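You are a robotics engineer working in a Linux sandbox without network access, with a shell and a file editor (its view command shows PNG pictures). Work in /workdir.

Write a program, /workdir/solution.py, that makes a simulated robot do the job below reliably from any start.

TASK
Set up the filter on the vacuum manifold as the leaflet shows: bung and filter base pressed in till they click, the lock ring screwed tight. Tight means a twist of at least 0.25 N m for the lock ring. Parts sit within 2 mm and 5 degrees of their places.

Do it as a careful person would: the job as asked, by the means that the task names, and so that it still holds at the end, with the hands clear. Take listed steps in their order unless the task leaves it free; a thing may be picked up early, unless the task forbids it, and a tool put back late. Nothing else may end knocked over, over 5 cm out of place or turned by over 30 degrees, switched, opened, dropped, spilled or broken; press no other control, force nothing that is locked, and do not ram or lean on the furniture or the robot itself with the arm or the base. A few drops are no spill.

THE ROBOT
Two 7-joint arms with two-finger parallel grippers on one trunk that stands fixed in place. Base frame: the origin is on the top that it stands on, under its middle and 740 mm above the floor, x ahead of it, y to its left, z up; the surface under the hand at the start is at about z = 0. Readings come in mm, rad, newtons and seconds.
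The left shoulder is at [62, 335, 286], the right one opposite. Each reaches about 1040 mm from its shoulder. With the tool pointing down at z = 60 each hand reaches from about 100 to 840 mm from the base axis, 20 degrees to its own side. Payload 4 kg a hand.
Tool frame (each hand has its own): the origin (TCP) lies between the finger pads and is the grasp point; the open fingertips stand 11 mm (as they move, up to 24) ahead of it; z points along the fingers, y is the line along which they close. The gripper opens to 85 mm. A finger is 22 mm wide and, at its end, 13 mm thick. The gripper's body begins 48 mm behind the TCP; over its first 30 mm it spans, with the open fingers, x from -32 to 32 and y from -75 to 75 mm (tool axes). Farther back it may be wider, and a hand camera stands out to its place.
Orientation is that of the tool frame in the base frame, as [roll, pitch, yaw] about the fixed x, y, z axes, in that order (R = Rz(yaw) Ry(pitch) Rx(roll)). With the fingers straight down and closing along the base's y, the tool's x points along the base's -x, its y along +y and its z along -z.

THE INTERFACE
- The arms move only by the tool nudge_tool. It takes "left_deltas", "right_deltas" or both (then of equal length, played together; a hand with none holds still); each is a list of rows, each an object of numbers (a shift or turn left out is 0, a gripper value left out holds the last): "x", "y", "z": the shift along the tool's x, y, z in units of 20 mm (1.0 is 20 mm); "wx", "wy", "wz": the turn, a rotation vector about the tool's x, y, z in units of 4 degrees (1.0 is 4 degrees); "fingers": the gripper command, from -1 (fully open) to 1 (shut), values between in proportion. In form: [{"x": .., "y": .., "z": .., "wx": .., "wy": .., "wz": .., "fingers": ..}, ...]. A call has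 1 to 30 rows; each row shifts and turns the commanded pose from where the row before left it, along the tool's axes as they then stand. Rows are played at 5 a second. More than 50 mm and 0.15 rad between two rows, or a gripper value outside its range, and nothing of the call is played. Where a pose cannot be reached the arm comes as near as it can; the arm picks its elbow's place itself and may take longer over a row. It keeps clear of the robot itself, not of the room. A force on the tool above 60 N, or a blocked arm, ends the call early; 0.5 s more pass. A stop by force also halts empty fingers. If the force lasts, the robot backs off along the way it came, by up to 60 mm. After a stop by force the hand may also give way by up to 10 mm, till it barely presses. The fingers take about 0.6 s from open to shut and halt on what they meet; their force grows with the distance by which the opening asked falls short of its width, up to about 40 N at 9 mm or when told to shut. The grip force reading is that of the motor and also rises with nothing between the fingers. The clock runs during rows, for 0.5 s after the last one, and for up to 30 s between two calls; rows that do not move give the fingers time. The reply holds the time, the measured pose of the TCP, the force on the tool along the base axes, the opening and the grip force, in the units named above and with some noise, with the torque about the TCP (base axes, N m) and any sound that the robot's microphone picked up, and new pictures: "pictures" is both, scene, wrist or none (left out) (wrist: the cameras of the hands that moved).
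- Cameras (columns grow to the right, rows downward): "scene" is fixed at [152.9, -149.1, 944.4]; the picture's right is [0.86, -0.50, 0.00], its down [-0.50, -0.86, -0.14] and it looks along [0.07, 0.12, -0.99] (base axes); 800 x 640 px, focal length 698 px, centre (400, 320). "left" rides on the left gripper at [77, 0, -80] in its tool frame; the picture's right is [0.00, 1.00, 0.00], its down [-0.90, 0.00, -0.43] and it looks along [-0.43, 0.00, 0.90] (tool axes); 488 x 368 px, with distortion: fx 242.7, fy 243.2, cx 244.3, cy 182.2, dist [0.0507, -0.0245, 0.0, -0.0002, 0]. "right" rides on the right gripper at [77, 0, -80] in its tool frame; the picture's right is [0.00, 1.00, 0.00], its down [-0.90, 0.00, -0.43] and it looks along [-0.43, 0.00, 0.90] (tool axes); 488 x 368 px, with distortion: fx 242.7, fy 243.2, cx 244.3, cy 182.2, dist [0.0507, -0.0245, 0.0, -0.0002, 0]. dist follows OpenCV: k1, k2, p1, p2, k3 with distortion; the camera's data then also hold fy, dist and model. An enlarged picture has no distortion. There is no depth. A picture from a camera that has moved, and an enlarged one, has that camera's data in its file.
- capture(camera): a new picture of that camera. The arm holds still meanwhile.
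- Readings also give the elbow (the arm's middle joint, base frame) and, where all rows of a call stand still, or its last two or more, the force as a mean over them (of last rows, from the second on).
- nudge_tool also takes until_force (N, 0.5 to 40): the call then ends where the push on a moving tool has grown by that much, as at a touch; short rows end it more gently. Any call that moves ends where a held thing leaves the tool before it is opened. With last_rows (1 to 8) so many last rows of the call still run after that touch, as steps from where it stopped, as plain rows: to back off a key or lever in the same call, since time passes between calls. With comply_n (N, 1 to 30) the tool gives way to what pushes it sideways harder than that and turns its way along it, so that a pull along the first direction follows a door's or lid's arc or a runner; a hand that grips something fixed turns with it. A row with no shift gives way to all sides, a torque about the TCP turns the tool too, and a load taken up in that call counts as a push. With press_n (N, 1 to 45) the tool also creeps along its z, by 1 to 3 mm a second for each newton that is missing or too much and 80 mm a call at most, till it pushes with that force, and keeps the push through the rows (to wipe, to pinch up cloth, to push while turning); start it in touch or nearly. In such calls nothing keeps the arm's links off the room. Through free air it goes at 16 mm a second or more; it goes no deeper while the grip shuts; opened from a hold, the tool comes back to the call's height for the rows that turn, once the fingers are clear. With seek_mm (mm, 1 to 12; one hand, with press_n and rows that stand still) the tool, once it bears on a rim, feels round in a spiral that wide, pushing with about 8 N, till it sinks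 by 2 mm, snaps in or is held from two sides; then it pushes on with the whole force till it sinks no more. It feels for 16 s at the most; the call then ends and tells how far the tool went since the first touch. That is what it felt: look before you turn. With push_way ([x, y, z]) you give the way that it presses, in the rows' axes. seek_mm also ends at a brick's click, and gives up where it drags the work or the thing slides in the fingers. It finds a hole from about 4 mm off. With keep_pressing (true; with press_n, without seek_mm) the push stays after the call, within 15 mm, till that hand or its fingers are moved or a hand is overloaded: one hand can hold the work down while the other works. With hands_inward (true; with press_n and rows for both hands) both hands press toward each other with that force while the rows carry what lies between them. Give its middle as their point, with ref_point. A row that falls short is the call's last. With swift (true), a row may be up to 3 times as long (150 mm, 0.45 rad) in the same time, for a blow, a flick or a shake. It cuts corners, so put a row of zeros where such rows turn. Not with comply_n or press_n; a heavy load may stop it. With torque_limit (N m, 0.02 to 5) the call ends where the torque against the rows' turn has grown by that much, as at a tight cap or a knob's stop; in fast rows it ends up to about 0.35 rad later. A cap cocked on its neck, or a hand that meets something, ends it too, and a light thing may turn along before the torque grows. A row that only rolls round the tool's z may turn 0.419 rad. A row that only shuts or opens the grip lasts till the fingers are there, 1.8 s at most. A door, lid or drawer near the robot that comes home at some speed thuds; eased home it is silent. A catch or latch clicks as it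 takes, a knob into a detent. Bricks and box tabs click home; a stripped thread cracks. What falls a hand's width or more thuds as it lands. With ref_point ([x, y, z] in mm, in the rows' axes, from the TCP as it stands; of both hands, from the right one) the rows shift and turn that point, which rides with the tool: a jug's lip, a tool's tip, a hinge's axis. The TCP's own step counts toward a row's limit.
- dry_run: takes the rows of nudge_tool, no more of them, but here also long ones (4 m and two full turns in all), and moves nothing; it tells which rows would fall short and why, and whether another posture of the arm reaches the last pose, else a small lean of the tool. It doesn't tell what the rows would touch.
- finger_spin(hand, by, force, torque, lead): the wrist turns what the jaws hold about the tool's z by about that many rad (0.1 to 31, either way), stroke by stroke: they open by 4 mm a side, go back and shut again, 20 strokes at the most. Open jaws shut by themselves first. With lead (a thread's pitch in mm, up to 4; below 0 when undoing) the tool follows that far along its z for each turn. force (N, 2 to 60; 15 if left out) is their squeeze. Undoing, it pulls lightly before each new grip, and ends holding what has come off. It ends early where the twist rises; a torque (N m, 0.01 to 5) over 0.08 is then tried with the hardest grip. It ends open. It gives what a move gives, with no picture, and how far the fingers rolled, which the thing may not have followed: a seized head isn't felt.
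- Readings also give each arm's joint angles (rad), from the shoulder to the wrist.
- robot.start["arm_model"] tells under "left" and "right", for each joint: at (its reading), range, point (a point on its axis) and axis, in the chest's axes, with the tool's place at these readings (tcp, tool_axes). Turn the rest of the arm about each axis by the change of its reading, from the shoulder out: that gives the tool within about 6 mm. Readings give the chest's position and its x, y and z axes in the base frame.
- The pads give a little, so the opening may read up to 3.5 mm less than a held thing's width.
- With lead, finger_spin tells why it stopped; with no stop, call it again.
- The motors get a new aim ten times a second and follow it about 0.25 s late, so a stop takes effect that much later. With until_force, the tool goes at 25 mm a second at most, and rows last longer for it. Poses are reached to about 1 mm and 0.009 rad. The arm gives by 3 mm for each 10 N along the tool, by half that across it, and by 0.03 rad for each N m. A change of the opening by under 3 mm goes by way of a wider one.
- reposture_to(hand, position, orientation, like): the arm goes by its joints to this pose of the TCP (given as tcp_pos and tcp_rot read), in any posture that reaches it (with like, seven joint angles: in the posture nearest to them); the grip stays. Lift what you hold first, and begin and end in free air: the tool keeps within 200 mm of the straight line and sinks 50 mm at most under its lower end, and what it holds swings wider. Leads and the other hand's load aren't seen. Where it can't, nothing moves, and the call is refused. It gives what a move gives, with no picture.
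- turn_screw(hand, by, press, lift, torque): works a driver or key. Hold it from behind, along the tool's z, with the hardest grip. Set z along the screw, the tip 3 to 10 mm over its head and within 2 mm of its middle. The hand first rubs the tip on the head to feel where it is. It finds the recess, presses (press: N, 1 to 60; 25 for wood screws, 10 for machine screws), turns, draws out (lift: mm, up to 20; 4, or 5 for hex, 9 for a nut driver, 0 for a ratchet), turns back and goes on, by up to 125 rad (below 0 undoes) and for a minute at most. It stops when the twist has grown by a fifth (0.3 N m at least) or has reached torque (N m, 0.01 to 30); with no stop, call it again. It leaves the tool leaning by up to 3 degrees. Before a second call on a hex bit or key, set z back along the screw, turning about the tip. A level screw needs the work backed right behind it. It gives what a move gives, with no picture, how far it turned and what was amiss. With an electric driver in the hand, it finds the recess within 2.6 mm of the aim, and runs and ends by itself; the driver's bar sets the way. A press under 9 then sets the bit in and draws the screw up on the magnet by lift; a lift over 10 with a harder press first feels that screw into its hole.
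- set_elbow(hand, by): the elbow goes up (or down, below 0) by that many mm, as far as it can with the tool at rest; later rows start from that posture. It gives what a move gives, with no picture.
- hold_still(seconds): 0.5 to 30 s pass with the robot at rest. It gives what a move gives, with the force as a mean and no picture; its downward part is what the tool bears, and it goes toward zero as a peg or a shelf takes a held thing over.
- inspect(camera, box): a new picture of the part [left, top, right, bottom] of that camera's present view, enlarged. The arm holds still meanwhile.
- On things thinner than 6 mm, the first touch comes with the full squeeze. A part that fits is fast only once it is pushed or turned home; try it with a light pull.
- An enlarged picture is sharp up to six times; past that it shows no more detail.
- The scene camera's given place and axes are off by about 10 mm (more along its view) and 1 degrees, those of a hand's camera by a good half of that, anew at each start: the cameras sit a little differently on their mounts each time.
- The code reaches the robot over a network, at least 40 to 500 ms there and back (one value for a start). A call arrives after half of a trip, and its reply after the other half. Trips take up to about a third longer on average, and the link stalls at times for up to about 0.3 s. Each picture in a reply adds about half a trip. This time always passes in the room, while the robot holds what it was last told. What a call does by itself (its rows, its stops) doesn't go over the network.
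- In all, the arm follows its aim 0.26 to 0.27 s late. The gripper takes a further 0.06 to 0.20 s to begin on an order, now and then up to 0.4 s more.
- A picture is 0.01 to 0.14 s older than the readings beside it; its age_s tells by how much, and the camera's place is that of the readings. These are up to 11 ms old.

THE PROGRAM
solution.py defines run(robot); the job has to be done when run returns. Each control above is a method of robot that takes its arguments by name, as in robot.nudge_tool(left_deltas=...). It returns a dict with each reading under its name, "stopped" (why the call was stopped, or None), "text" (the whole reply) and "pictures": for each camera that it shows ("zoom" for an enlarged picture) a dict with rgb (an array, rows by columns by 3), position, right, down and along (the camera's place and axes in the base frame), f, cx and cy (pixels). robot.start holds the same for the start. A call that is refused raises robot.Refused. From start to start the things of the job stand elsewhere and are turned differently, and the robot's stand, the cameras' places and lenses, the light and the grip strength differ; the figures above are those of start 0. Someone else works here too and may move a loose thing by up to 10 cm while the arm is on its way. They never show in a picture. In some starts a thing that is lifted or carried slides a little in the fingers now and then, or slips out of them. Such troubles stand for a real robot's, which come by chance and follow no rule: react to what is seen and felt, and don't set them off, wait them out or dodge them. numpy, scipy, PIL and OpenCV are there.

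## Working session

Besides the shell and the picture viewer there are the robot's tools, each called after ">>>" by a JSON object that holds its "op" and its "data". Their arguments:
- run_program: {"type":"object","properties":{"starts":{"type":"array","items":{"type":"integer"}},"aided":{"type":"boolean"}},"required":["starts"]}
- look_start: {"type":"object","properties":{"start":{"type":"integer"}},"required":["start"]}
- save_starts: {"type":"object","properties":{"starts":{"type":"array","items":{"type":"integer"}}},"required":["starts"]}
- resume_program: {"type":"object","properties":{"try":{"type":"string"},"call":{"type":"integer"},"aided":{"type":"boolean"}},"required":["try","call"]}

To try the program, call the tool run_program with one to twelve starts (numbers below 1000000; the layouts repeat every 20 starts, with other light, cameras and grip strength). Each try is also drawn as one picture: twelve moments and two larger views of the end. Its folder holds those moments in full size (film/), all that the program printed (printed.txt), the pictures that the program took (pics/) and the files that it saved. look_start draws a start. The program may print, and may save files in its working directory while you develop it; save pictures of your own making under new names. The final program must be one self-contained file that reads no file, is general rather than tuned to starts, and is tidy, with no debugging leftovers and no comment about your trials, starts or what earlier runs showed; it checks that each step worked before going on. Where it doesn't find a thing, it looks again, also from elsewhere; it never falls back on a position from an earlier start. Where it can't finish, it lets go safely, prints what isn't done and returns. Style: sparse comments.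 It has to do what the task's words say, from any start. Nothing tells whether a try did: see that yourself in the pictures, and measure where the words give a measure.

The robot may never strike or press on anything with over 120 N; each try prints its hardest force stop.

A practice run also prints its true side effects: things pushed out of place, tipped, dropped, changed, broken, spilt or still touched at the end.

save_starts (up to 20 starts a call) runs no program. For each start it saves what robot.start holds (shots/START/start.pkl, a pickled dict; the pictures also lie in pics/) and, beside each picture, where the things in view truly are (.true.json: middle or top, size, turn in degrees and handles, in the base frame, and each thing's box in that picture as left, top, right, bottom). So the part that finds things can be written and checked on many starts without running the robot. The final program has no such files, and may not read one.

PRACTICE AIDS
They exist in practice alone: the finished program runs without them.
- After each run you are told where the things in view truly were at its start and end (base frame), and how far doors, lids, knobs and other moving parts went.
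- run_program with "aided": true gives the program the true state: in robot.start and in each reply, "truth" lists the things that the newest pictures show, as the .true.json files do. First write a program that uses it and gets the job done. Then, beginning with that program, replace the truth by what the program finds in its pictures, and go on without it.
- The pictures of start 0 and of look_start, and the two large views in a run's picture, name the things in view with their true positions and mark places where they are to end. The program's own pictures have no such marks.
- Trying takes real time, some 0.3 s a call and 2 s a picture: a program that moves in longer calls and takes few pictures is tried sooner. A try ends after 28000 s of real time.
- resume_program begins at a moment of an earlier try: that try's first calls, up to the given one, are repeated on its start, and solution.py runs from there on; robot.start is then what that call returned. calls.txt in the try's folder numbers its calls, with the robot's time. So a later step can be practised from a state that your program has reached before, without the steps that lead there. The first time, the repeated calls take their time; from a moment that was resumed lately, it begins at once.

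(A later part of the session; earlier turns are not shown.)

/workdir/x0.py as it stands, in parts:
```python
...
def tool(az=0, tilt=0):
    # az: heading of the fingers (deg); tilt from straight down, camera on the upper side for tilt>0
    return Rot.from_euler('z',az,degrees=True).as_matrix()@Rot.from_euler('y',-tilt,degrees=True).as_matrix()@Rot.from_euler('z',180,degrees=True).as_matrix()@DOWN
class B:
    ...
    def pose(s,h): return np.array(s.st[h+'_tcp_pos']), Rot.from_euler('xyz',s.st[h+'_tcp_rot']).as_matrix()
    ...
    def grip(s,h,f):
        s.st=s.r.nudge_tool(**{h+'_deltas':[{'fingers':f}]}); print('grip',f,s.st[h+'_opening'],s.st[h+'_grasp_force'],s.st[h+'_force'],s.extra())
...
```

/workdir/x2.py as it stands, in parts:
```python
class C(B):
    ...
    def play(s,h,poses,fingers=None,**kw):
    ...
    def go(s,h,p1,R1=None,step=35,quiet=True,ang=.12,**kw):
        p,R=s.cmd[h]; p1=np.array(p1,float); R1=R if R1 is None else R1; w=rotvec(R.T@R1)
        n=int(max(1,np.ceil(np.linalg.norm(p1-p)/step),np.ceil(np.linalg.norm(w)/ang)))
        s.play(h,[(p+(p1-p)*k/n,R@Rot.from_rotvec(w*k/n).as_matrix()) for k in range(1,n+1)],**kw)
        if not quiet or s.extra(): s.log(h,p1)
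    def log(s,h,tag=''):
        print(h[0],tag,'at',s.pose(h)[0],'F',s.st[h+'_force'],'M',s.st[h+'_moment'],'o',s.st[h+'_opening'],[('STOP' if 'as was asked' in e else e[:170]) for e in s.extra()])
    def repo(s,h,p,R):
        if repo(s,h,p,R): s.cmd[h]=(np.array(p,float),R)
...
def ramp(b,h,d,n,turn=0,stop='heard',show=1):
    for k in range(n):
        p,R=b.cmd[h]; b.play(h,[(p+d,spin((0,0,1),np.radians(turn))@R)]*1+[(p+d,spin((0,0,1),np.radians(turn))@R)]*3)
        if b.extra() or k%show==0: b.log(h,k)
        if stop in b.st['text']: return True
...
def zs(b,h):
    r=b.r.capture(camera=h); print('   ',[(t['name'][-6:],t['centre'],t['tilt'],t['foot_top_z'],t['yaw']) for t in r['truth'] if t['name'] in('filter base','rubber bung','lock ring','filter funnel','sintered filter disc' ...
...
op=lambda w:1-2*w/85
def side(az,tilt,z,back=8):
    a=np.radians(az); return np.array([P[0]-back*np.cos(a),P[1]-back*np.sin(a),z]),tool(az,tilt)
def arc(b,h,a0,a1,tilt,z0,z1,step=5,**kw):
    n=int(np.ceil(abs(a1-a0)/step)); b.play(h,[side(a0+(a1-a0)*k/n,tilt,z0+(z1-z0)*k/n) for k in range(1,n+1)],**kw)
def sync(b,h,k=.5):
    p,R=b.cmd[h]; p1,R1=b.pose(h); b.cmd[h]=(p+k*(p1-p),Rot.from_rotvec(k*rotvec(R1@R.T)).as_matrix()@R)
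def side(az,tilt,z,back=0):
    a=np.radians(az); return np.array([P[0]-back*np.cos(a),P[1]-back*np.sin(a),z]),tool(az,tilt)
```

View /workdir/tmp/a.png

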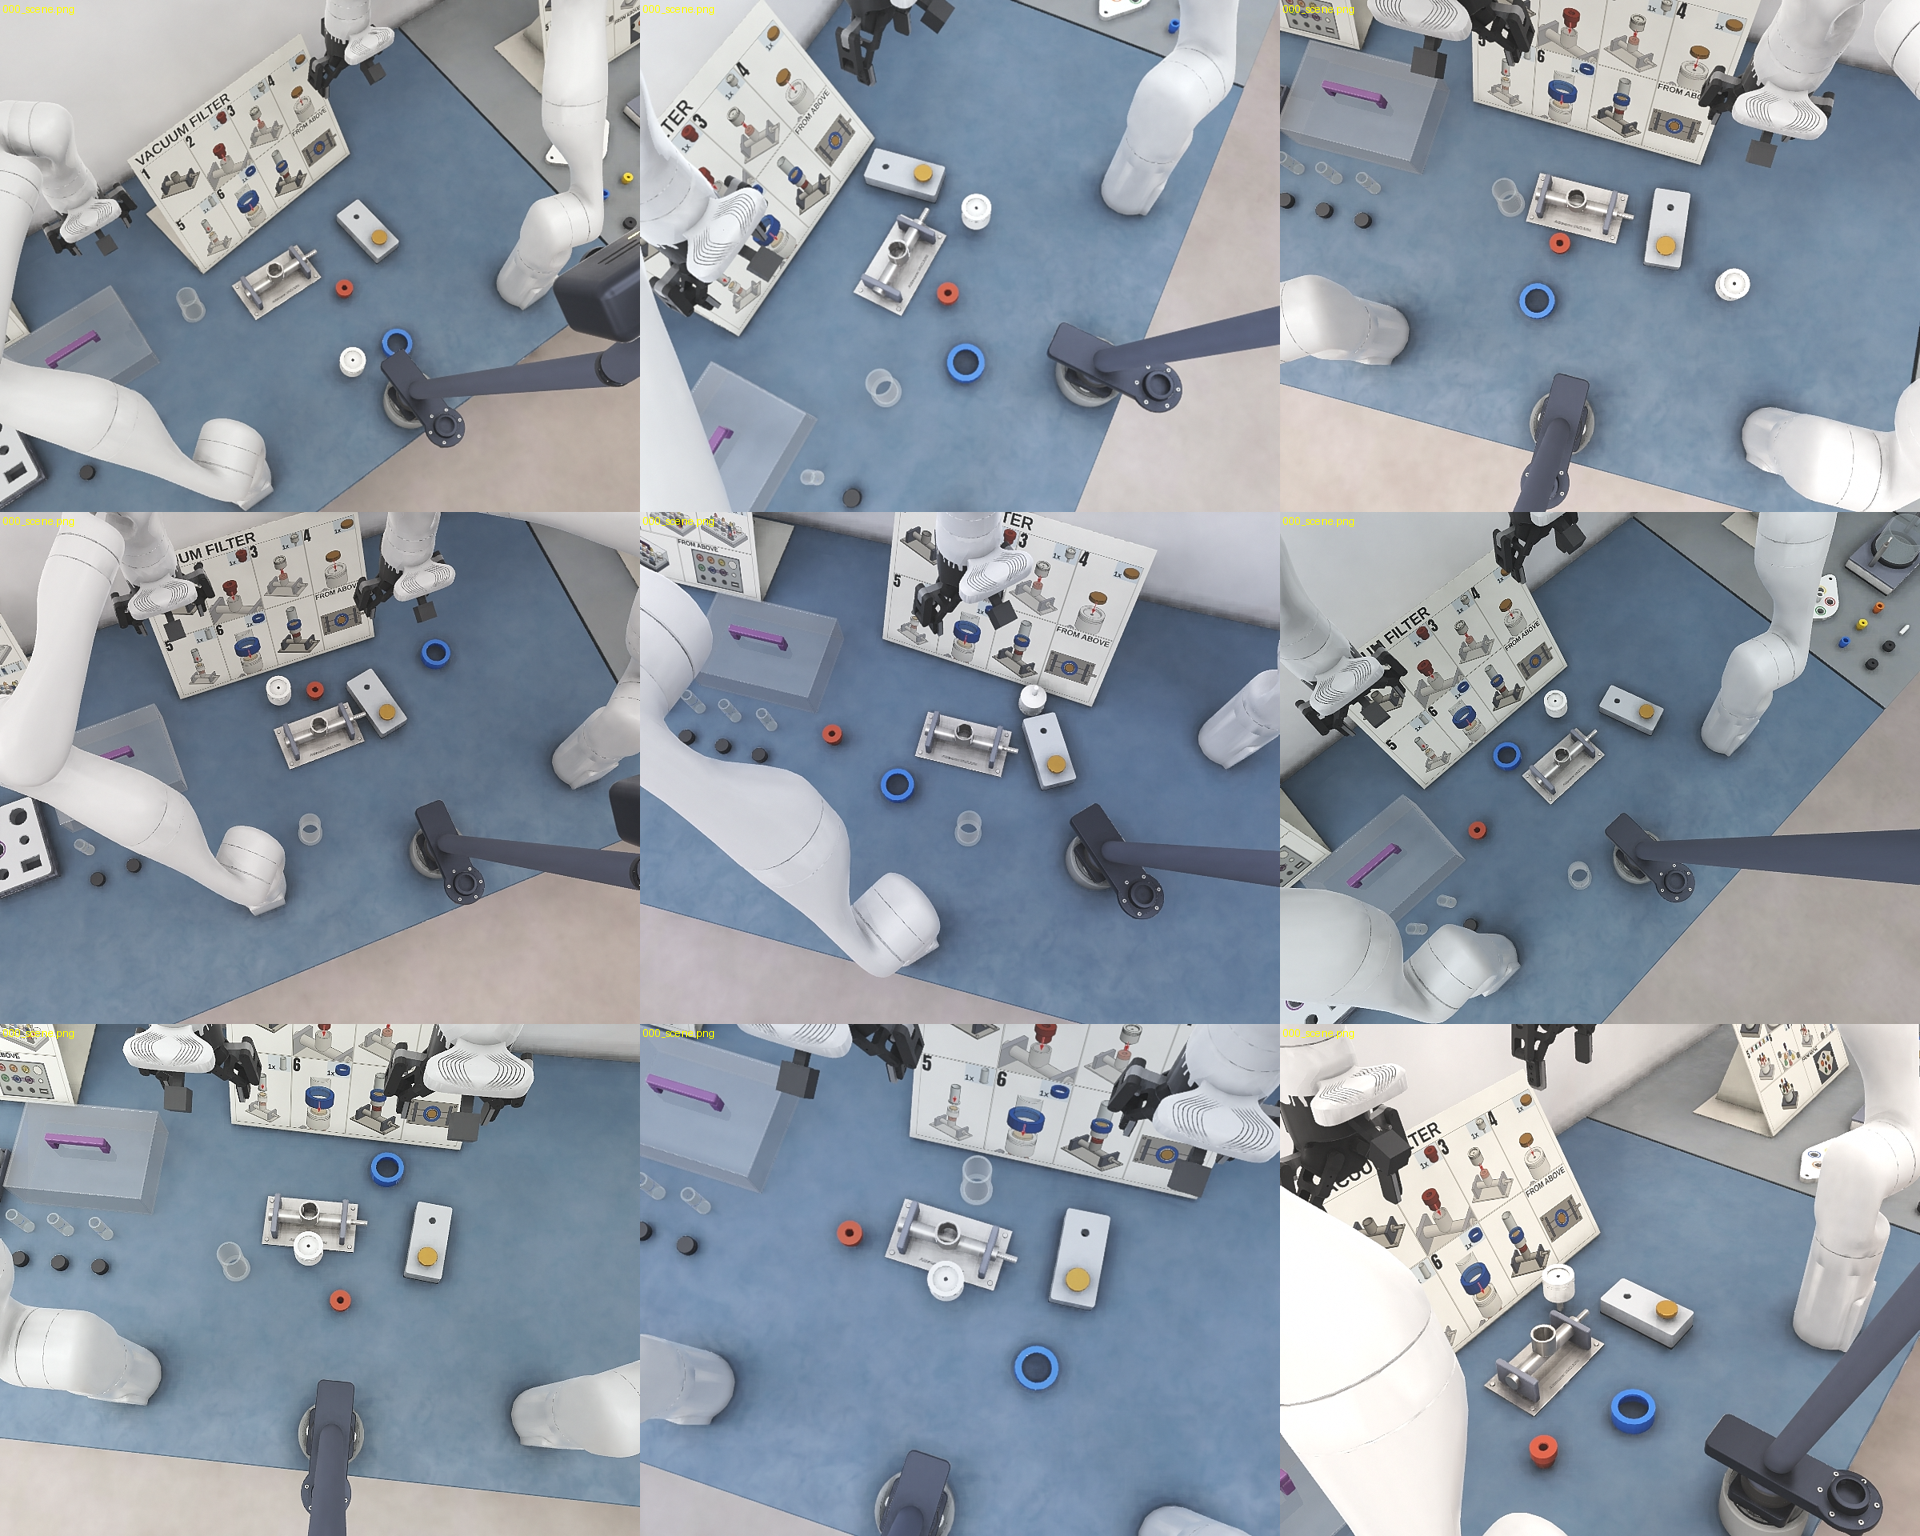

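```bash
cd /workdir; cat > e1.py <<'E'
def run(robot):
    b=C(robot); h='right'; g='left'
    b.repo(h,[400,-20,280],tool(135,0))
    b.repo(g,[370,180,300],tool(-95,0)); b.go(g,*side(-95,40,240,80),fingers=op(70)); b.go(g,*side(-95,78,115,70)); b.go(g,*side(-95,78,93),step=10); b.log(g,'at base'); print(b.st['left_joint angles'],b.st['left_elbow'])
    b.grip(g,1); b.log(g,'grip')
    b.go(h,*side(135,65,240,90),fingers=op(75)); b.go(h,*side(135,65,165,60)); b.go(h,*side(135,65,144),step=10); b.log(h,'at ring')
    z=144
    for s in range(30):
        b.grip(h,op(50))
        arc(b,h,135,85,65,z,z-.37,torque_limit=.2); z-=.37; b.log(h,s); print('     L',b.st['left_force'],b.st['left_moment'],b.pose(g)[0])
        if b.st['stopped']: break
        b.grip(h,op(65))
        sync(b,h); arc(b,h,85,135,65,z,z,step=7.5)
    zs(b,h)
    b.cmd[h]=b.pose(h)
    for k in range(8):
        ramp(b,h,[0,0,0],1,-1); print('     L',b.st['left_force'],b.st['left_moment'])
        if b.st['right_moment'][2]>.45 or b.st['right_moment'][2]<-.45: break
    zs(b,h); b.grip(h,op(75)); zs(b,h)
    p,R=b.cmd[h]; b.go(h,p-70*R[:,2]); b.go(h,[400,-40,300],tool(120,0)); zs(b,g)
E
cat x0.py x1.py x2.py e1.py > solution.py
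```

```text
(no output)
```

>>> {"op": "resume_program", "data": {"try": "021_start36", "call": 99, "aided": true}}

```text
start 36: the program ran to its end; ended at 360 s after 106 calls; force stops 0; side effects: mf holder is still touched; picture: runs/026_start36/film.png
truly, at the start (base frame, mm): sintered filter disc middle [312.0, -151.0, 42.0], turned -64.0 degrees; filter funnel middle [344.0, 217.0, 43.0], turned -66.0 degrees; rubber bung middle [208.0, 183.0, 15.0], turned -78.0 degrees; filter base middle [246.0, 10.0, 36.0], turned -27.0 degrees; lock ring middle [428.0, 13.0, 11.0], turned 68.0 degrees; filter parts stand middle [343.0, -136.0, 19.0], turned -64.0 degrees; clear case cover middle [422.0, 465.0, 52.0], turned -90.0 degrees; test vial middle [295.0, 420.0, 31.0], turned -90.0 degrees; filter leaflet middle [588.0, 73.0, 133.0], turned -91.0 degrees; black vial cap middle [235.0, 420.0, 7.0], turned -90.0 degrees; test vial middle [295.0, 490.0, 31.0], turned -90.0 degrees; black vial cap middle [235.0, 490.0, 7.0], turned -90.0 degrees; test vial middle [295.0, 560.0, 31.0], turned -90.0 degrees
truly, at the end (base frame, mm): sintered filter disc middle [350.0, 70.0, 126.0], turned -68.0 degrees; filter funnel middle [350.0, 70.0, 169.0], turned -70.0 degrees; rubber bung middle [350.0, 70.0, 63.0], turned -81.0 degrees; filter base middle [350.0, 70.0, 90.0], turned -31.0 degrees; lock ring middle [350.0, 70.0, 126.0], turned 56.0 degrees; filter parts stand middle [343.0, -136.0, 19.0], turned -64.0 degrees; filter leaflet middle [588.0, 73.0, 133.0], turned -91.0 degrees; test vial middle [295.0, 420.0, 31.0], turned -90.0 degrees; black vial cap middle [235.0, 420.0, 7.0], turned -90.0 degrees; clear case cover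 middle [422.0, 465.0, 52.0], turned -90.0 degrees; test vial middle [295.0, 490.0, 31.0], turned -90.0 degrees; black vial cap middle [235.0, 490.0, 7.0], turned -90.0 degrees
  93.7]
grip -0.5294117647058822 65.0 0.0 [-0.4, 0.3, -0.4] []
grip -0.17647058823529416 57.2 28.4 [-0.3, 0.2, 0.4] []
r 19 at [350.   69.4 137.4] F [-1.0, -1.1, 0.3] M [-0.02, -0.09, 0.01] o 57.2 28.2 []
     L [0.9, -0.3, 0.7] [0.01, 0.02, 0.01] [350.   70.1  93. ]
grip -0.5294117647058822 65.4 0.0 [0.2, -0.4, -0.2] []
grip -0.17647058823529416 57.1 27.9 [0.3, -0.5, 3.8] []
r 20 at [350.1  69.5 136.9] F [-0.8, 0.0, 2.3] M [0.01, -0.09, 0.03] o 57.1 28.0 []
     L [0.2, -1.0, -0.1] [0.05, 0.07, -0.01] [350.1  70.   92.8]
grip -0.5294117647058822 65.3 0.1 [-0.2, 0.2, 0.1] []
grip -0.17647058823529416 56.3 23.0 [-0.3, -0.9, 1.9] []
r 21 at [349.8  69.8 137. ] F [-1.2, 0.1, 0.3] M [-0.02, 0.01, -0.38] o 56.3 22.5 ['stopped in row 10 (right hand): the torque grew by the amount asked; the commanded pose is now the measured one']
     L [0.0, 0.0, 0.2] [0.01, 0.0, 0.38] [350.   70.2  92.8]
    [('r disc', [350.0, 70.0, 126.0], 0, [122.0, 130.0], -67.0), ('funnel', [350.0, 70.0, 169.0], 0, [126.0, 211.0], -69.0), ('r base', [350.0, 70.0, 90.0], 0, [54.0, 126.0], -30.0), ('k ring', [350.0, 70.0, 126.0], 0, [115.0, 136.0], 58.0)]
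r 0 at [349.8  69.7 137. ] F [-0.57, 0.28, 0.07] M [-0.01, -0.05, -0.09] o 56.3 22.9 []
     L [0.9, -1.2, 0.6] [0.06, 0.02, 0.07]
r 0 at [349.8  69.8 137. ] F [-1.01, 0.11, 0.25] M [-0.02, -0.03, 0.19] o 56.3 22.4 []
     L [0.2, 0.7, 0.0] [0.0, 0.13, -0.16]
r 0 at [349.8  69.7 137. ] F [-2.06, 0.42, 0.64] M [-0.01, 0.02, 0.42] o 56.3 22.3 []
     L [1.9, -0.7, -0.3] [0.07, 0.04, -0.41]
r 0 at [349.5  69.7 137. ] F [-0.42, -0.03, 0.35] M [0.01, 0.0, 0.49] o 56.3 22.8 []
     L [0.7, 1.0, -0.5] [0.01, -0.01, -0.48]
    [('r disc', [349.0, 70.0, 126.0], 0, [122.0, 130.0], -69.0), ('funnel', [350.0, 70.0, 169.0], 0, [126.0, 211.0], -71.0), ('r base', [349.0, 70.0, 90.0], 0, [54.0, 126.0], -31.0), ('k ring', [350.0, 70.0, 126.0], 0, [115.0, 136.0], 56.0)]
grip -0.7647058823529411 75.5 0.1 [-0.4, -0.2, -0.2] []
    [('r disc', [350.0, 70.0, 126.0], 0, [122.0, 130.0], -68.0), ('funnel', [350.0, 70.0, 169.0], 0, [126.0, 211.0], -70.0), ('r base', [350.0, 70.0, 90.0], 0, [54.0, 126.0], -31.0), ('k ring', [350.0, 70.0, 126.0], 0, [115.0, 136.0], 56.0)]
    [('r disc', [350.0, 70.0, 126.0], 0, [122.0, 130.0], -68.0), ('funnel', [350.0, 70.0, 169.0], 0, [126.0, 211.0], -70.0), ('r bung', [350.0, 70.0, 63.0], 0, [48.0, 78.0], -81.0), ('r base', [350.0, 70.0, 90.0], 0, [54.0, 126.0], -31.0), ('k ring', [350.0, 70.0, 126.0], 0, [115.0, 136.0], 56.0)]
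```

```bash
cd /workdir; R=$(ls -d runs/* | tail -1); cat $R/printed.txt | grep -v '^grip -0' | sed 's/.*r base/   base/' | cut -c1-160 | head -44; tail -3 $R/calls.txt
```

```text
repo right [400. -20. 280.] dt 8.3 err [-0.3 -0.2 -0.1] q [ 0.74  0.38  0.    1.46 -0.    1.29  1.62] dq [-0.03  0.   -0.05 -0.    0.02 -0.   -0.02] []
repo left [370. 180. 300.] dt 4.7 err [ 0.2 -0.4 -0.6] q [ 1.23  0.13  0.89  1.79 -0.1   1.27  1.35] dq [-0.01 -0.   -0.02  0.    0.   -0.   -0.01] []
l at base at [350.1  70.1  92.9] F [0.2, -0.3, -0.1] M [0.02, 0.03, 0.0] o 70.3 0.1 []
[-0.663, 1.34, -0.693, 2.192, -1.084, 0.63, 3.072] [375.2, 589.8, 383.9]
grip 1 46.5 29.0 [-0.3, 0.0, -0.2] []
l grip at [350.   70.4  93.1] F [-0.29, 0.0, -0.03] M [-0.01, 0.01, 0.0] o 46.5 29.0 []
r at ring at [349.6  69.5 144.4] F [1.6, -0.6, 0.1] M [-0.01, -0.01, 0.02] o 75.5 0.0 []
r 0 at [350.6  69.1 143.9] F [1.0, -1.5, 0.1] M [-0.01, 0.07, 0.07] o 57.0 27.8 ['heard: pop']
     L [-0.7, 0.2, 0.7] [-0.06, -0.16, -0.05] [350.3  70.   93. ]
r 1 at [349.9  69.7 143.6] F [1.7, 1.5, 0.4] M [0.05, 0.01, 0.02] o 57.2 28.2 []
     L [-2.5, 0.1, 0.5] [0.05, -0.08, -0.04] [349.8  69.8  93. ]
r 2 at [350.2  69.3 143. ] F [0.6, -0.4, 1.4] M [-0.04, -0.01, 0.01] o 56.8 25.2 []
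     L [-1.4, 0.4, 0.6] [0.01, -0.05, -0.03] [350.2  70.1  93. ]
r 3 at [350.5  70.1 142.7] F [0.9, 0.7, -0.1] M [-0.02, -0.19, 0.01] o 56.1 22.8 []
     L [-2.0, -0.6, 1.0] [0.1, 0.03, -0.05] [350.   69.7  93. ]
r 4 at [350.5  69.7 141.9] F [0.3, 0.1, -0.3] M [-0.04, 0.05, 0.03] o 57.3 28.5 []
     L [0.3, -0.3, -0.7] [0.04, -0.07, -0.03] [350.4  69.9  93. ]
r 5 at [350.3  69.7 142.2] F [1.6, 2.9, 0.5] M [0.06, -0.01, 0.03] o 57.2 28.7 []
     L [-0.5, -1.3, -0.3] [0.14, -0.1, -0.02] [350.2  69.7  93. ]
r 6 at [350.   69.7 141.8] F [1.0, -0.3, 0.2] M [-0.02, 0.0, 0.02] o 57.3 28.1 []
     L [-3.1, -0.5, -0.9] [0.03, -0.14, -0.03] [349.8  69.9  92.9]
r 7 at [349.9  70.5 141.2] F [2.8, 1.9, -0.1] M [0.05, -0.1, 0.01] o 56.4 22.8 []
     L [-2.6, 0.3, 0.4] [0.06, -0.1, -0.05] [349.8  69.9  93. ]
r 8 at [349.9  69.8 140.7] F [2.1, 3.9, 0.6] M [0.08, 0.01, 0.05] o 56.8 24.4 []
     L [-2.3, -0.9, -0.1] [0.1, -0.16, -0.04] [349.8  69.6  93.1]
r 9 at [350.1  70.  141.3] F [2.0, -0.4, 1.9] M [0.05, 0.09, 0.01] o 57.1 28.1 []
     L [-0.5, 0.5, -0.2] [-0.05, -0.18, -0.02] [350.2  70.2  92.9]
r 10 at [350.2  70.  140.4] F [0.3, 3.8, -0.3] M [0.04, 0.02, 0.01] o 57.1 27.8 []
     L [-0.3, -1.6, 0.5] [0.12, -0.1, -0.04] [350.1  69.6  93. ]
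r 11 at [350.2  70.  139.8] F [-0.8, -3.2, 1.7] M [-0.08, -0.03, 0.04] o 56.8 27.9 []
     L [-2.5, 0.3, 0.2] [-0.05, -0.03, -0.03] [349.9  69.9  93. ]
r 12 at [350.1  69.7 139.6] F [0.4, 0.4, 0.1] M [-0.04, 0.01, 0.03] o 56.4 22.6 []
     L [-0.3, -0.6, 2.3] [0.08, -0.02, -0.03] [350.2  70.2  93.7]
r 13 at [350.2  69.8 139. ] F [0.1, 0.0, 0.0] M [0.0, -0.01, 0.03] o 56.7 28.4 []
     L [-0.2, 1.1, 2.7] [0.04, -0.01, -0.04] [350.1  69.8  93.5]
r 14 at [349.7  69.6 139.9] F [2.4, -0.4, 0.2] M [-0.03, 0.05, 0.06] o 57.2 28.1 []
     L [-1.9, 1.0, 1.4] [0.07, -0.1, -0.07] [349.7  69.9  93.9]
r 15 at [350.1  69.9 138.1] F [0.0, 0.3, 0.6] M [-0.02, -0.06, -0.01] o 57.3 28.6 []
     L [-0.3, -1.6, -0.1] [0.05, 0.04, -0.02] [350.1  69.8  93. ]
r 16 at [349.8  69.6 138.6] F [0.1, -0.5, 0.0] M [0.0, -0.03, -0.01] o 56.8 27.6 []
     L [-0.3, 0.0, 1.0] [-0.04, 0.04, -0.04] [349.9  69.9  93.8]
r 17 at [349.9  69.9 138.2] F [1.1, -0.7, 0.5] M [0.03, 0.02, 0.03] o 56.6 22.3 []
     L [-1.4, 0.6, -0.5] [0.0, -0.07, -0.01] [349.8  70.   93.6]
r 18 at [349.9  69.5 138.1] F [0.1, -1.0, 0.3] M [-0.01, 0.06, 0.03] o 57.2 28.1 []
203 355.6 s nudge_tool
204 359.3 s nudge_tool
205 359.6 s capture
```

```bash
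cd /workdir; cat > e1.py <<'E'
def hear(b): return [l for l in b.st['text'].split('\n') if l.startswith('heard')]
def tosnap(b,h,step=.5,n=24):
    for k in range(n):
        p,R=b.cmd[h]; b.play(h,[(p+[0,0,-step],R)]*3)
        if hear(b) or b.st[h+'_mean force'][2]>7: break
    b.log(h,'   pressed')
def run(robot):
    b=C(robot); h='right'; g='left'; b.cmd[g]=side(-95,78,93)
    for k in range(5):
        print('V1',k)
        b.go(g,*side(-95,78,104),step=3); b.log(g,'   up'); sync(b,g); b.go(g,*side(-95,78,96),step=3); tosnap(b,g)
        b.grip(g,op(60)); sync(b,g); b.go(g,*side(-95,78,93)); b.grip(g,1)
    b.grip(g,op(70)); b.go(g,*side(-95,78,115,70)); b.go(g,*side(-95,40,240,80)); b.go(g,[370,250,330],tool(-95,0))
    R=tool(120,0); b.repo(h,[*P,290],R)
    for k in range(6):
        print('V4',k)
        b.grip(h,op(55)); b.go(h,[*P,212]); b.grip(h,1); b.go(h,[*P,223],step=3); b.log(h,'   up'); sync(b,h); b.go(h,[*P,214.5],step=3); b.grip(h,op(55)); b.go(h,[*P,243]); b.grip(h,op(24)); sync(b,h); b.go(h,[*P,237],step=3)
        tosnap(b,h); b.go(h,[*P,250]); b.log(h,'   off')
    zs(b,h)
E
cat x0.py x1.py x2.py e1.py > solution.py
```

```text
(no output)
```

>>> {"op": "resume_program", "data": {"try": "026_start36", "call": 205, "aided": true}}

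```text
start 36: the program ran to its end; ended at 694 s after 244 calls; force stops 0; side effects: none; picture: runs/027_start36/film.png
truly, at the start (base frame, mm): sintered filter disc middle [312.0, -151.0, 42.0], turned -64.0 degrees; filter funnel middle [344.0, 217.0, 43.0], turned -66.0 degrees; rubber bung middle [208.0, 183.0, 15.0], turned -78.0 degrees; filter base middle [246.0, 10.0, 36.0], turned -27.0 degrees; lock ring middle [428.0, 13.0, 11.0], turned 68.0 degrees; filter parts stand middle [343.0, -136.0, 19.0], turned -64.0 degrees; clear case cover middle [422.0, 465.0, 52.0], turned -90.0 degrees; test vial middle [295.0, 420.0, 31.0], turned -90.0 degrees; filter leaflet middle [588.0, 73.0, 133.0], turned -91.0 degrees; black vial cap middle [235.0, 420.0, 7.0], turned -90.0 degrees; test vial middle [295.0, 490.0, 31.0], turned -90.0 degrees; black vial cap middle [235.0, 490.0, 7.0], turned -90.0 degrees; test vial middle [295.0, 560.0, 31.0], turned -90.0 degrees
truly, at the end (base frame, mm): sintered filter disc middle [350.0, 69.0, 126.0], turned -67.0 degrees; filter funnel middle [350.0, 69.0, 169.0], turned -70.0 degrees; rubber bung middle [350.0, 70.0, 63.0], turned -81.0 degrees; filter base middle [350.0, 70.0, 90.0], turned -31.0 degrees; lock ring middle [350.0, 70.0, 126.0], turned 56.0 degrees; filter leaflet middle [588.0, 73.0, 133.0], turned -91.0 degrees; filter parts stand middle [343.0, -136.0, 19.0], turned -64.0 degrees; test vial middle [295.0, 420.0, 31.0], turned -90.0 degrees; clear case cover middle [422.0, 465.0, 52.0], turned -90.0 degrees; black vial cap middle [235.0, 420.0, 7.0], turned -90.0 degrees; test vial middle [295.0, 490.0, 31.0], turned -90.0 degrees; black vial cap middle [235.0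, 490.0, 7.0], turned -90.0 degrees; test vial middle [295.0, 560.0, 31.0], turned -90.0 degrees
 29.0 []
grip -0.2941176470588236 54.8 0.1 [0.6, -0.3, 0.2] []
grip 0.43529411764705883 24.0 0.1 [-0.1, -0.4, 0.1] []
r    pressed at [350.3  69.7 234.9] F [-1.15, -0.9, 7.81] M [-0.08, 0.11, 0.0] o 24.6 1.1 []
r    off at [351.9  70.1 249.3] F [0.2, -0.6, 0.1] M [-0.02, 0.03, -0.02] o 23.8 0.2 []
V4 2
grip -0.2941176470588236 54.7 0.1 [0.2, 0.2, -0.5] []
grip 1 38.3 28.6 [0.6, -0.3, -0.2] []
r    up at [349.5  69.  223.5] F [0.9, 0.3, -2.7] M [-0.03, 0.06, -0.01] o 38.3 29.2 []
grip -0.2941176470588236 54.8 0.0 [0.0, -1.1, 0.4] []
grip 0.43529411764705883 24.0 0.1 [-0.5, -0.3, -0.2] []
r    pressed at [350.5  69.9 234.8] F [-0.83, -0.19, 7.82] M [-0.02, 0.13, -0.02] o 24.0 1.3 []
r    off at [351.8  69.7 249.3] F [0.1, -0.3, 0.1] M [-0.03, 0.02, -0.01] o 24.0 0.0 []
V4 3
grip -0.2941176470588236 54.6 0.2 [0.8, -0.9, 0.6] []
grip 1 38.3 28.7 [0.2, -0.9, 1.0] []
r    up at [350.8  70.1 222.6] F [0.9, 0.3, -2.4] M [-0.01, -0.07, 0.0] o 38.3 29.2 []
grip -0.2941176470588236 54.9 0.0 [0.1, -0.2, 0.6] []
grip 0.43529411764705883 24.3 0.1 [1.3, 0.2, -1.2] []
r    pressed at [349.8  70.4 235. ] F [-0.62, 0.09, 7.77] M [-0.07, 0.13, 0.01] o 24.3 0.7 []
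r    off at [350.3  70.4 249.8] F [-0.6, 0.3, 0.4] M [0.03, 0.01, 0.02] o 24.3 0.1 []
V4 4
grip -0.2941176470588236 54.8 0.0 [0.4, 0.6, 0.2] []
grip 1 38.3 28.3 [-0.3, 0.1, 0.9] []
r    up at [350.5  69.3 223.1] F [0.1, -0.5, -2.0] M [-0.02, 0.04, 0.03] o 38.3 28.7 []
grip -0.2941176470588236 55.0 0.1 [0.2, -0.1, 0.8] []
grip 0.43529411764705883 23.9 0.1 [-0.1, 0.0, -0.7] []
r    pressed at [350.8  70.5 234.7] F [-0.74, -1.35, 7.69] M [-0.1, 0.11, -0.01] o 23.9 0.7 []
r    off at [350.1  70.  249.1] F [-0.1, 0.2, 0.4] M [-0.04, 0.01, -0.02] o 23.9 0.0 []
V4 5
grip -0.2941176470588236 54.7 0.0 [0.3, 0.0, -1.0] []
grip 1 38.7 29.2 [0.4, -0.2, -0.1] []
r    up at [350.5  70.8 221.5] F [-0.3, -0.1, -1.3] M [-0.06, 0.04, 0.0] o 38.7 29.2 []
grip -0.2941176470588236 54.8 0.1 [-0.2, -0.2, 0.3] []
grip 0.43529411764705883 24.0 0.0 [0.6, -0.1, -0.2] []
r    pressed at [350.7  69.9 235. ] F [-0.85, -1.08, 7.86] M [-0.09, 0.12, 0.03] o 24.0 0.9 []
r    off at [350.   69.1 249.9] F [-0.6, -0.5, 0.9] M [-0.03, 0.0, 0.01] o 24.0 0.1 []
    [('r disc', [350.0, 69.0, 126.0], 0, [122.0, 130.0], -67.0), ('funnel', [350.0, 69.0, 169.0], 0, [126.0, 211.0], -70.0), ('r bung', [350.0, 70.0, 63.0], 0, [48.0, 78.0], -81.0), ('r base', [350.0, 70.0, 90.0], 0, [54.0, 126.0], -31.0), ('k ring', [350.0, 70.0, 126.0], 0, [115.0, 136.0], 56.0)]
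```

```bash
cd /workdir; R=$(ls -d runs/* | tail -1); cat $R/printed.txt | sed 's/.*r base/   base/' | cut -c1-160 | head -60
```

```text
V1 0
l    up at [350.4  70.5 103.2] F [-0.5, 0.9, -1.8] M [-0.02, 0.0, 0.0] o 46.2 28.1 []
l    pressed at [349.5  70.7  92.7] F [2.05, 0.85, 7.15] M [0.1, 0.0, -0.03] o 46.2 28.9 []
grip -0.41176470588235303 60.2 0.1 [0.4, 0.4, 0.5] []
grip 1 46.0 28.7 [-0.2, -0.6, 0.7] []
V1 1
l    up at [349.9  69.5 103.2] F [-0.3, -0.1, -1.4] M [-0.02, -0.02, -0.03] o 46.0 29.2 []
l    pressed at [349.6  70.   91.4] F [1.07, 0.86, 7.13] M [-0.03, 0.04, -0.02] o 46.0 28.5 []
grip -0.41176470588235303 60.2 0.1 [0.2, 0.1, -0.4] []
grip 1 45.6 28.5 [0.1, 1.1, 0.6] []
V1 2
l    up at [349.9  70.2 101.3] F [0.1, 0.1, -1.8] M [-0.01, 0.01, -0.01] o 45.6 28.3 []
l    pressed at [350.4  69.9  90.3] F [0.94, 0.56, 7.13] M [0.08, 0.05, 0.01] o 45.6 28.6 []
grip -0.41176470588235303 60.1 0.1 [-0.2, 0.6, 0.1] []
grip 1 46.1 29.3 [0.4, 1.0, 0.2] []
V1 3
l    up at [349.7  71.3 100.1] F [1.1, 0.2, -2.5] M [-0.02, 0.0, -0.01] o 46.1 29.1 []
l    pressed at [350.2  69.8  90.3] F [1.84, 0.9, 8.95] M [0.04, -0.02, 0.03] o 46.1 28.4 []
grip -0.41176470588235303 60.1 0.1 [-1.1, 0.6, -0.7] []
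grip 1 45.9 28.4 [-0.1, -0.3, 0.3] []
V1 4
l    up at [350.4  69.9 101.3] F [0.3, 3.0, -3.4] M [0.11, 0.05, 0.0] o 45.9 28.9 []
l    pressed at [349.9  70.1  91.4] F [1.35, 0.87, 8.76] M [0.09, -0.11, 0.01] o 45.9 28.6 []
grip -0.41176470588235303 59.9 0.0 [0.0, -0.4, 0.3] []
grip 1 46.0 28.7 [-0.5, 2.8, 0.9] []
grip -0.6470588235294117 69.9 0.1 [0.6, 0.0, 0.8] []
refused it found no way there; nothing moved
refused it found no way there; nothing moved
refused it found no way there; nothing moved
refused it found no way there; nothing moved
no posture right [349.9  69.9 290. ] 65
V4 0
grip -0.2941176470588236 55.9 0.1 [-0.1, -0.1, 0.5] []
grip 1 38.3 28.3 [0.3, -0.5, -0.3] []
r    up at [349.8  68.7 224.6] F [0.4, 0.0, -2.1] M [0.0, -0.04, -0.01] o 38.3 28.9 []
grip -0.2941176470588236 54.9 0.0 [0.5, -0.4, 0.3] []
grip 0.43529411764705883 24.0 0.1 [0.5, 0.5, 0.0] []
r    pressed at [349.6  69.6 235. ] F [0.01, -1.09, 7.45] M [-0.08, 0.05, 0.03] o 24.0 0.9 []
r    off at [348.6  70.3 249.3] F [0.0, 0.7, -0.4] M [0.0, 0.01, -0.03] o 24.0 0.1 []
V4 1
grip -0.2941176470588236 54.7 0.1 [-0.4, -0.2, 0.5] []
grip 1 38.4 28.8 [-0.4, 1.5, -0.5] []
r    up at [349.4  69.7 222.6] F [0.1, 0.9, -1.1] M [0.01, -0.02, 0.02] o 38.4 29.0 []
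grip -0.2941176470588236 54.8 0.1 [0.6, -0.3, 0.2] []
grip 0.43529411764705883 24.0 0.1 [-0.1, -0.4, 0.1] []
r    pressed at [350.3  69.7 234.9] F [-1.15, -0.9, 7.81] M [-0.08, 0.11, 0.0] o 24.6 1.1 []
r    off at [351.9  70.1 249.3] F [0.2, -0.6, 0.1] M [-0.02, 0.03, -0.02] o 23.8 0.2 []
V4 2
grip -0.2941176470588236 54.7 0.1 [0.2, 0.2, -0.5] []
grip 1 38.3 28.6 [0.6, -0.3, -0.2] []
r    up at [349.5  69.  223.5] F [0.9, 0.3, -2.7] M [-0.03, 0.06, -0.01] o 38.3 29.2 []
grip -0.2941176470588236 54.8 0.0 [0.0, -1.1, 0.4] []
grip 0.43529411764705883 24.0 0.1 [-0.5, -0.3, -0.2] []
r    pressed at [350.5  69.9 234.8] F [-0.83, -0.19, 7.82] M [-0.02, 0.13, -0.02] o 24.0 1.3 []
r    off at [351.8  69.7 249.3] F [0.1, -0.3, 0.1] M [-0.03, 0.02, -0.01] o 24.0 0.0 []
V4 3
grip -0.2941176470588236 54.6 0.2 [0.8, -0.9, 0.6] []
grip 1 38.3 28.7 [0.2, -0.9, 1.0] []
r    up at [350.8  70.1 222.6] F [0.9, 0.3, -2.4] M [-0.01, -0.07, 0.0] o 38.3 29.2 []
grip -0.2941176470588236 54.9 0.0 [0.1, -0.2, 0.6] []
```

```bash
cd /workdir; tail -n +18 runs/012_start16/printed.txt | cut -c1-420; echo; tail -n +24 runs/013_start16/printed.txt | cut -c1-420; cat > e1.py <<'E'
def hear(b): return [l for l in b.st['text'].split('\n') if l.startswith('heard')]
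def tosnap(b,h,step=.7,n=24,f=9):
    for k in range(n):
        p,R=b.cmd[h]; b.play(h,[(p+[0,0,-step],R)]*3)
        if hear(b) or b.st[h+'_mean force'][2]>1: b.log(h,'   press')
        if hear(b) or b.st[h+'_mean force'][2]>f: break
def zs(b,h):
    r=b.r.capture(camera=h); print('   ',[(t['name'][-6:],t['centre'],t['tilt']) for t in r['truth'] if t['name'] in('filter base','rubber bung')])
def run(robot):
    b=C(robot); h='right'; g='left'; b.cmd[g]=side(-95,78,93)
    for up in (10,16,24,34):
        print('lift',up)
        b.go(g,*side(-95,78,93+up),step=3); b.log(g,'   up'); zs(b,g); b.go(g,*side(-95,78,96),step=2); tosnap(b,g)
E
cat x0.py x1.py x2.py e1.py > solution.py
```

```text
r [349.9  69.9 115. ] at [349.2  71.1 127.1] F [0.5, -0.6, 1.3] M [0.03, -0.03, -0.01] o 47.0 ['heard: snap, pop', "stopped in row 12 (right hand): the force on the tool changed by as much as was asked; the commanded pose now lies on the row's line, as far along as the tool got"]
r [349.9  69.9 127.1] at [349.2  70.2 126.9] F [0.4, -0.5, -0.2] M [0.01, 0.01, -0.02] o 47.0 []
r [349.9  69.9 129.1] at [349.3  70.2 128.9] F [0.5, -0.7, -1.2] M [0.03, -0.04, 0.01] o 47.0 []
r [349.9  69.9 131.1] at [349.2  70.3 131.7] F [-0.1, 1.0, -0.5] M [0.05, -0.05, -0.01] o 47.0 []
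r [349.9  69.9 133.1] at [349.5  69.8 133.1] F [-0.2, 1.0, -0.6] M [0.04, -0.05, -0.04] o 47.0 []
r [349.9  69.9 135.1] at [349.4  70.2 134.8] F [0.2, 1.0, -0.7] M [0.07, -0.05, -0.01] o 47.0 []
r [349.9  69.9 137.1] at [349.3  69.9 136.9] F [0.1, -0.3, -0.7] M [0.01, -0.01, -0.07] o 47.0 []
r [349.9  69.9 140.1] at [349.2  70.  140.4] F [0.6, 1.7, -1.5] M [0.07, -0.05, -0.02] o 47.0 []
r [349.9  69.9 143.1] at [349.3  70.  143.1] F [-0.3, -0.4, -0.6] M [0.01, 0.0, 0.02] o 47.0 []
[('sintered filter disc', [312.0, -151.0, 42.0], 0, [38.0, 46.0], -64.0), ('filter funnel', [344.0, 217.0, 43.0], 0, [0.0, 85.0], -66.0), ('rubber bung', [350.0, 69.0, 79.0], 0, [64.0, 94.0], -78.0), ('filter base', [350.0, 69.0, 106.0], 0, [70.0, 142.0], -27.0), ('lock ring', [428.0, 13.0, 11.0], 0, [0.0, 21.0], 68.0)]
r [349.9  69.9 115. ] at [349.7  70.  126.9] F [-0.6, -1.1, 1.1] M [0.01, 0.01, -0.01] o 47.0 ["stopped in row 9 (right hand): the force on the tool changed by as much as was asked; the commanded pose now lies on the row's line, as far along as the tool got"]
grip -0.6 68.0 0.0 [0.8, -1.0, -0.1] []
[('sintered filter disc', [312.0, -151.0, 42.0], 0, [38.0, 46.0], -64.0), ('filter funnel', [344.0, 217.0, 43.0], 0, [0.0, 85.0], -66.0), ('rubber bung', [350.0, 69.0, 63.0], 0, [48.0, 78.0], -78.0), ('filter base', [350.0, 69.0, 90.0], 0, [54.0, 126.0], -28.0), ('lock ring', [428.0, 13.0, 11.0], 0, [0.0, 21.0], 68.0)]
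grip 1 30.8 21.5 [0.4, -0.6, 0.0] []
r [349.9  69.9 140. ] at [349.9  69.4 149.5] F [0.5, -0.6, 0.7] M [0.01, -0.06, 0.02] o 30.8 ["stopped in row 7 (right hand): the force on the tool changed by as much as was asked; the commanded pose now lies on the row's line, as far along as the tool got"]
[('sintered filter disc', [349.0, 70.0, 127.0], 1, [122.0, 131.0], -53.0), ('filter funnel', [344.0, 217.0, 43.0], 0, [0.0, 85.0], -66.0), ('rubber bung', [350.0, 69.0, 63.0], 0, [48.0, 78.0], -78.0), ('filter base', [350.0, 70.0, 90.0], 0, [54.0, 126.0], -27.0), ('lock ring', [428.0, 13.0, 11.0], 0, [0.0, 21.0], 68.0)]
grip -0.1 46.2 0.0 [0.3, -0.3, -1.1] []
[('sintered filter disc', [349.0, 70.0, 126.0], 0, [122.0, 130.0], -53.0), ('filter funnel', [344.0, 217.0, 43.0], 0, [0.0, 85.0], -66.0), ('rubber bung', [350.0, 69.0, 63.0], 0, [48.0, 78.0], -78.0), ('filter base', [350.0, 69.0, 90.0], 0, [54.0, 126.0], -27.0), ('lock ring', [428.0, 13.0, 11.0], 0, [0.0, 21.0], 68.0)]
grip 1 38.8 20.7 [-0.1, 0.0, 0.5] []
r [349.9  69.9 200. ] at [348.6  69.7 212.3] F [0.3, -0.7, 0.3] M [0.03, 0.04, 0.0] o 38.4 ["stopped in row 6 (right hand): the force on the tool changed by as much as was asked; the commanded pose now lies on the row's line, as far along as the tool got"]
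[('sintered filter disc', [349.0, 70.0, 126.0], 0, [122.0, 130.0], -53.0), ('filter funnel', [349.0, 69.0, 169.0], 0, [126.0, 211.0], -70.0), ('rubber bung', [350.0, 69.0, 63.0], 0, [48.0, 78.0], -78.0), ('filter base', [350.0, 69.0, 90.0], 0, [54.0, 126.0], -27.0), ('lock ring', [428.0, 13.0, 11.0], 0, [0.0, 21.0], 68.0)]
grip -0.4 59.7 0.0 [0.2, 0.1, 0.9] []
[('sintered filter disc', [349.0, 70.0, 126.0], 0, [122.0, 130.0], -53.0), ('filter funnel', [349.0, 70.0, 169.0], 0, [126.0, 211.0], -70.0), ('rubber bung', [350.0, 69.0, 63.0], 0, [48.0, 78.0], -78.0), ('filter base', [350.0, 69.0, 90.0], 0, [54.0, 126.0], -27.0), ('lock ring', [428.0, 13.0, 11.0], 0, [0.0, 21.0], 68.0)]

r 1 at [350.4  70.1 126.5] F [-1.6, 0.8, -2.1] M [0.02, 0.09, 0.03] o 46.7 ['heard: pop']
r [349.9  69.9 126.3] at [350.3  70.2 126.4] F [-1.0, 0.4, -1.1] M [-0.02, 0.05, 0.03] o 46.7 []
press
r 0 at [349.5  70.3 126. ] F [-1.3, -0.8, 0.6] M [-0.02, -0.02, 0.03] o 46.7 []
r 1 at [349.5  70.3 126. ] F [-1.7, -0.7, 4.0] M [0.0, -0.02, -0.02] o 46.7 []
r 2 at [349.5  70.3 126. ] F [-0.1, 0.0, 3.3] M [-0.05, 0.04, 0.01] o 46.7 []
r 3 at [349.5  70.3 126. ] F [-0.3, -1.9, 4.0] M [-0.05, 0.01, 0.02] o 46.7 []
r 4 at [349.5  70.3 126. ] F [-1.2, -0.8, 5.1] M [-0.07, 0.05, -0.02] o 46.7 []
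r 5 at [349.5  70.3 126. ] F [-0.2, 0.0, 5.6] M [-0.07, 0.03, 0.01] o 46.7 []
r 6 at [349.6  70.3 126. ] F [-2.1, 0.6, 7.6] M [-0.08, 0.05, 0.0] o 46.7 []
r 7 at [349.6  70.4 126. ] F [-1.4, -2.8, 9.8] M [-0.11, 0.08, 0.0] o 46.7 []
r 8 at [349.6  70.4 126. ] F [-1.4, -2.1, 10.1] M [-0.08, 0.06, -0.03] o 46.7 []
r 9 at [349.6  70.4 126. ] F [-1.7, -0.9, 11.0] M [-0.1, 0.08, -0.04] o 46.7 []
r 10 at [349.6  70.4 126. ] F [-2.4, -1.4, 13.3] M [-0.14, 0.11, 0.0] o 46.7 []
r 11 at [349.7  70.4 126. ] F [-3.3, -1.9, 15.4] M [-0.14, 0.16, -0.02] o 46.7 []
r [349.9  69.9 126.3] at [349.7  70.4 126. ] F [-1.1, 0.8, 0.8] M [0.01, 0.01, -0.02] o 46.7 []
twist
r 0 at [349.9  70.8 127. ] F [-0.2, -1.0, 0.7] M [0.02, 0.0, -0.03] o 46.7 []
r 1 at [349.9  70.8 126.6] F [-0.1, 0.3, 1.3] M [0.02, -0.02, -0.01] o 46.7 []
r 2 at [349.9  69.9 127. ] F [0.7, 0.5, 1.5] M [0.01, -0.01, 0.01] o 46.7 []
r 3 at [349.8  69.9 127.1] F [0.0, -0.6, 0.0] M [0.01, 0.01, -0.02] o 46.7 []
r 4 at [349.8  69.9 127.1] F [0.2, 0.4, 0.6] M [-0.03, 0.0, 0.01] o 46.7 []
r 5 at [349.9  69.9 127.1] F [0.4, 0.4, -0.4] M [0.01, 0.0, -0.01] o 46.7 []
r 6 at [349.9  69.9 127.1] F [0.4, 0.4, 0.2] M [-0.01, -0.02, -0.01] o 46.7 []
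r 7 at [349.9  69.9 127.1] F [-0.7, 0.4, 0.4] M [0.02, 0.0, -0.01] o 46.7 []
r 8 at [349.9  69.9 127.1] F [0.0, -0.7, 0.5] M [0.02, 0.0, 0.02] o 46.7 []
r 9 at [349.9  70.  127.1] F [0.2, -0.8, 0.1] M [0.01, 0.01, 0.01] o 46.7 []
r 10 at [349.9  70.  127.1] F [0.4, 0.0, -0.2] M [0.0, 0.05, 0.01] o 46.7 []
r 11 at [349.9  70.  127.1] F [0.4, -0.8, 0.1] M [0.04, 0.03, -0.02] o 46.7 []
r 12 at [349.9  69.5 126.9] F [-0.4, 1.4, 2.6] M [0.1, 0.01, -0.01] o 46.7 []
r 13 at [349.8  69.9 127. ] F [-0.4, 2.2, -0.1] M [0.12, -0.02, 0.0] o 46.7 []
r 14 at [349.9  69.9 127. ] F [-0.3, 0.2, 0.4] M [0.06, 0.03, 0.02] o 46.7 []
r 15 at [349.8  69.9 127.1] F [-0.9, -0.5, -0.5] M [0.02, 0.02, 0.01] o 46.7 []
r 16 at [349.8  70.  127.1] F [0.3, 0.3, 0.1] M [-0.04, 0.0, -0.01] o 46.7 []
r 17 at [349.8  70.  127.1] F [0.5, 0.3, 0.2] M [-0.01, 0.02, -0.02] o 46.7 []
r 18 at [349.8  70.  127.1] F [-0.1, 0.5, 0.0] M [-0.01, 0.02, 0.0] o 46.7 []
r 19 at [349.8  70.  127.1] F [0.0, 0.8, 0.3] M [-0.01, -0.02, -0.03] o 46.7 []
r [349.9  69.9 126.3] at [349.8  70.1 127.1] F [-1.3, 0.4, 0.9] M [-0.01, 0.02, 0.0] o 46.7 []
press
r 0 at [349.8  69.7 126.6] F [-0.5, 0.5, 2.2] M [0.04, 0.0, -0.01] o 46.7 []
r 1 at [349.7  69.9 126.1] F [0.0, 1.0, 3.1] M [0.03, 0.01, -0.01] o 46.7 []
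r 2 at [349.8  69.9 126.1] F [-1.0, -0.7, 5.3] M [-0.01, 0.01, 0.02] o 46.7 []
r 3 at [349.8  69.9 126.1] F [-0.3, -0.8, 4.6] M [-0.03, 0.01, -0.01] o 46.7 []
r 4 at [349.8  69.9 126.1] F [-1.2, -0.3, 6.7] M [-0.02, 0.07, 0.01] o 46.7 []
r 5 at [349.8  69.9 126.1] F [-1.5, -1.4, 8.6] M [-0.05, 0.11, 0.01] o 46.7 []
r 6 at [349.8  69.9 126.1] F [-0.5, -1.6, 8.2] M [-0.1, 0.07, -0.01] o 46.7 []
r 7 at [349.8  69.9 126.1] F [-0.8, -1.7, 10.2] M [-0.09, 0.09, -0.01] o 46.7 []
r 8 at [349.8  70.  126.1] F [-1.3, -1.1, 9.4] M [-0.12, 0.1, 0.0] o 46.7 []
r 9 at [349.9  70.  126.1] F [-1.7, -1.2, 11.4] M [-0.06, 0.11, 0.0] o 46.7 []
r 10 at [349.9  70.  126. ] F [-2.5, -2.8, 14.4] M [-0.1, 0.14, -0.03] o 46.7 []
r 11 at [349.9  70.  126. ] F [-2.2, -2.7, 14.0] M [-0.13, 0.1, -0.04] o 46.7 []
r [349.9  69.9 126.3] at [349.8  69.9 126.1] F [1.4, 1.1, -1.1] M [0.08, -0.03, -0.01] o 46.7 []
pull
r 0 at [349.8  69.9 127.3] F [0.0, 0.1, -0.2] M [0.01, 0.01, 0.0] o 46.7 []
r 1 at [349.7  69.9 128.3] F [0.5, 0.3, -0.9] M [0.01, -0.01, 0.02] o 46.7 []
r 2 at [349.8  69.9 128.4] F [0.1, 0.5, -1.6] M [0.0, -0.03, -0.02] o 46.7 []
r 3 at [349.8  69.9 129.4] F [-0.3, 0.6, -1.7] M [0.01, 0.06, 0.01] o 46.7 []
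r 4 at [349.9  69.8 130. ] F [1.0, 0.0, -0.6] M [-0.01, 0.02, 0.01] o 46.7 []
r 5 at [349.8  70.1 130.7] F [-0.6, -0.1, -0.8] M [0.04, -0.01, -0.01] o 46.7 []
r 6 at [349.8  69.8 131.4] F [-0.5, 0.1, -1.0] M [-0.02, 0.01, 0.02] o 46.7 []
r 7 at [349.9  70.  132. ] F [-0.7, -0.7, -2.2] M [0.01, 0.0, 0.01] o 46.7 []
r 8 at [349.8  69.9 132.7] F [0.4, 0.4, -0.6] M [-0.03, 0.01, 0.01] o 46.7 []
r 9 at [349.7  69.9 133.3] F [0.0, 0.0, -0.6] M [0.0, -0.01, 0.0] o 46.7 []
r 10 at [350.   69.9 134.1] F [-0.8, 0.8, -1.2] M [-0.02, 0.0, -0.01] o 46.7 []
r 11 at [349.8  69.8 134.8] F [0.2, 0.8, -1.4] M [0.03, 0.02, 0.04] o 46.7 []
[('sintered filter disc', [312.0, -151.0, 42.0], 0, [38.0, 46.0], -64.0), ('filter funnel', [344.0, 217.0, 43.0], 0, [0.0, 85.0], -66.0), ('rubber bung', [350.0, 69.0, 72.0], 0, [57.0, 87.0], -75.0), ('filter base', [350.0, 69.0, 99.0], 0, [63.0, 135.0], -27.0), ('lock ring', [428.0, 13.0, 11.0], 0, [0.0, 21.0], 68.0)]
```

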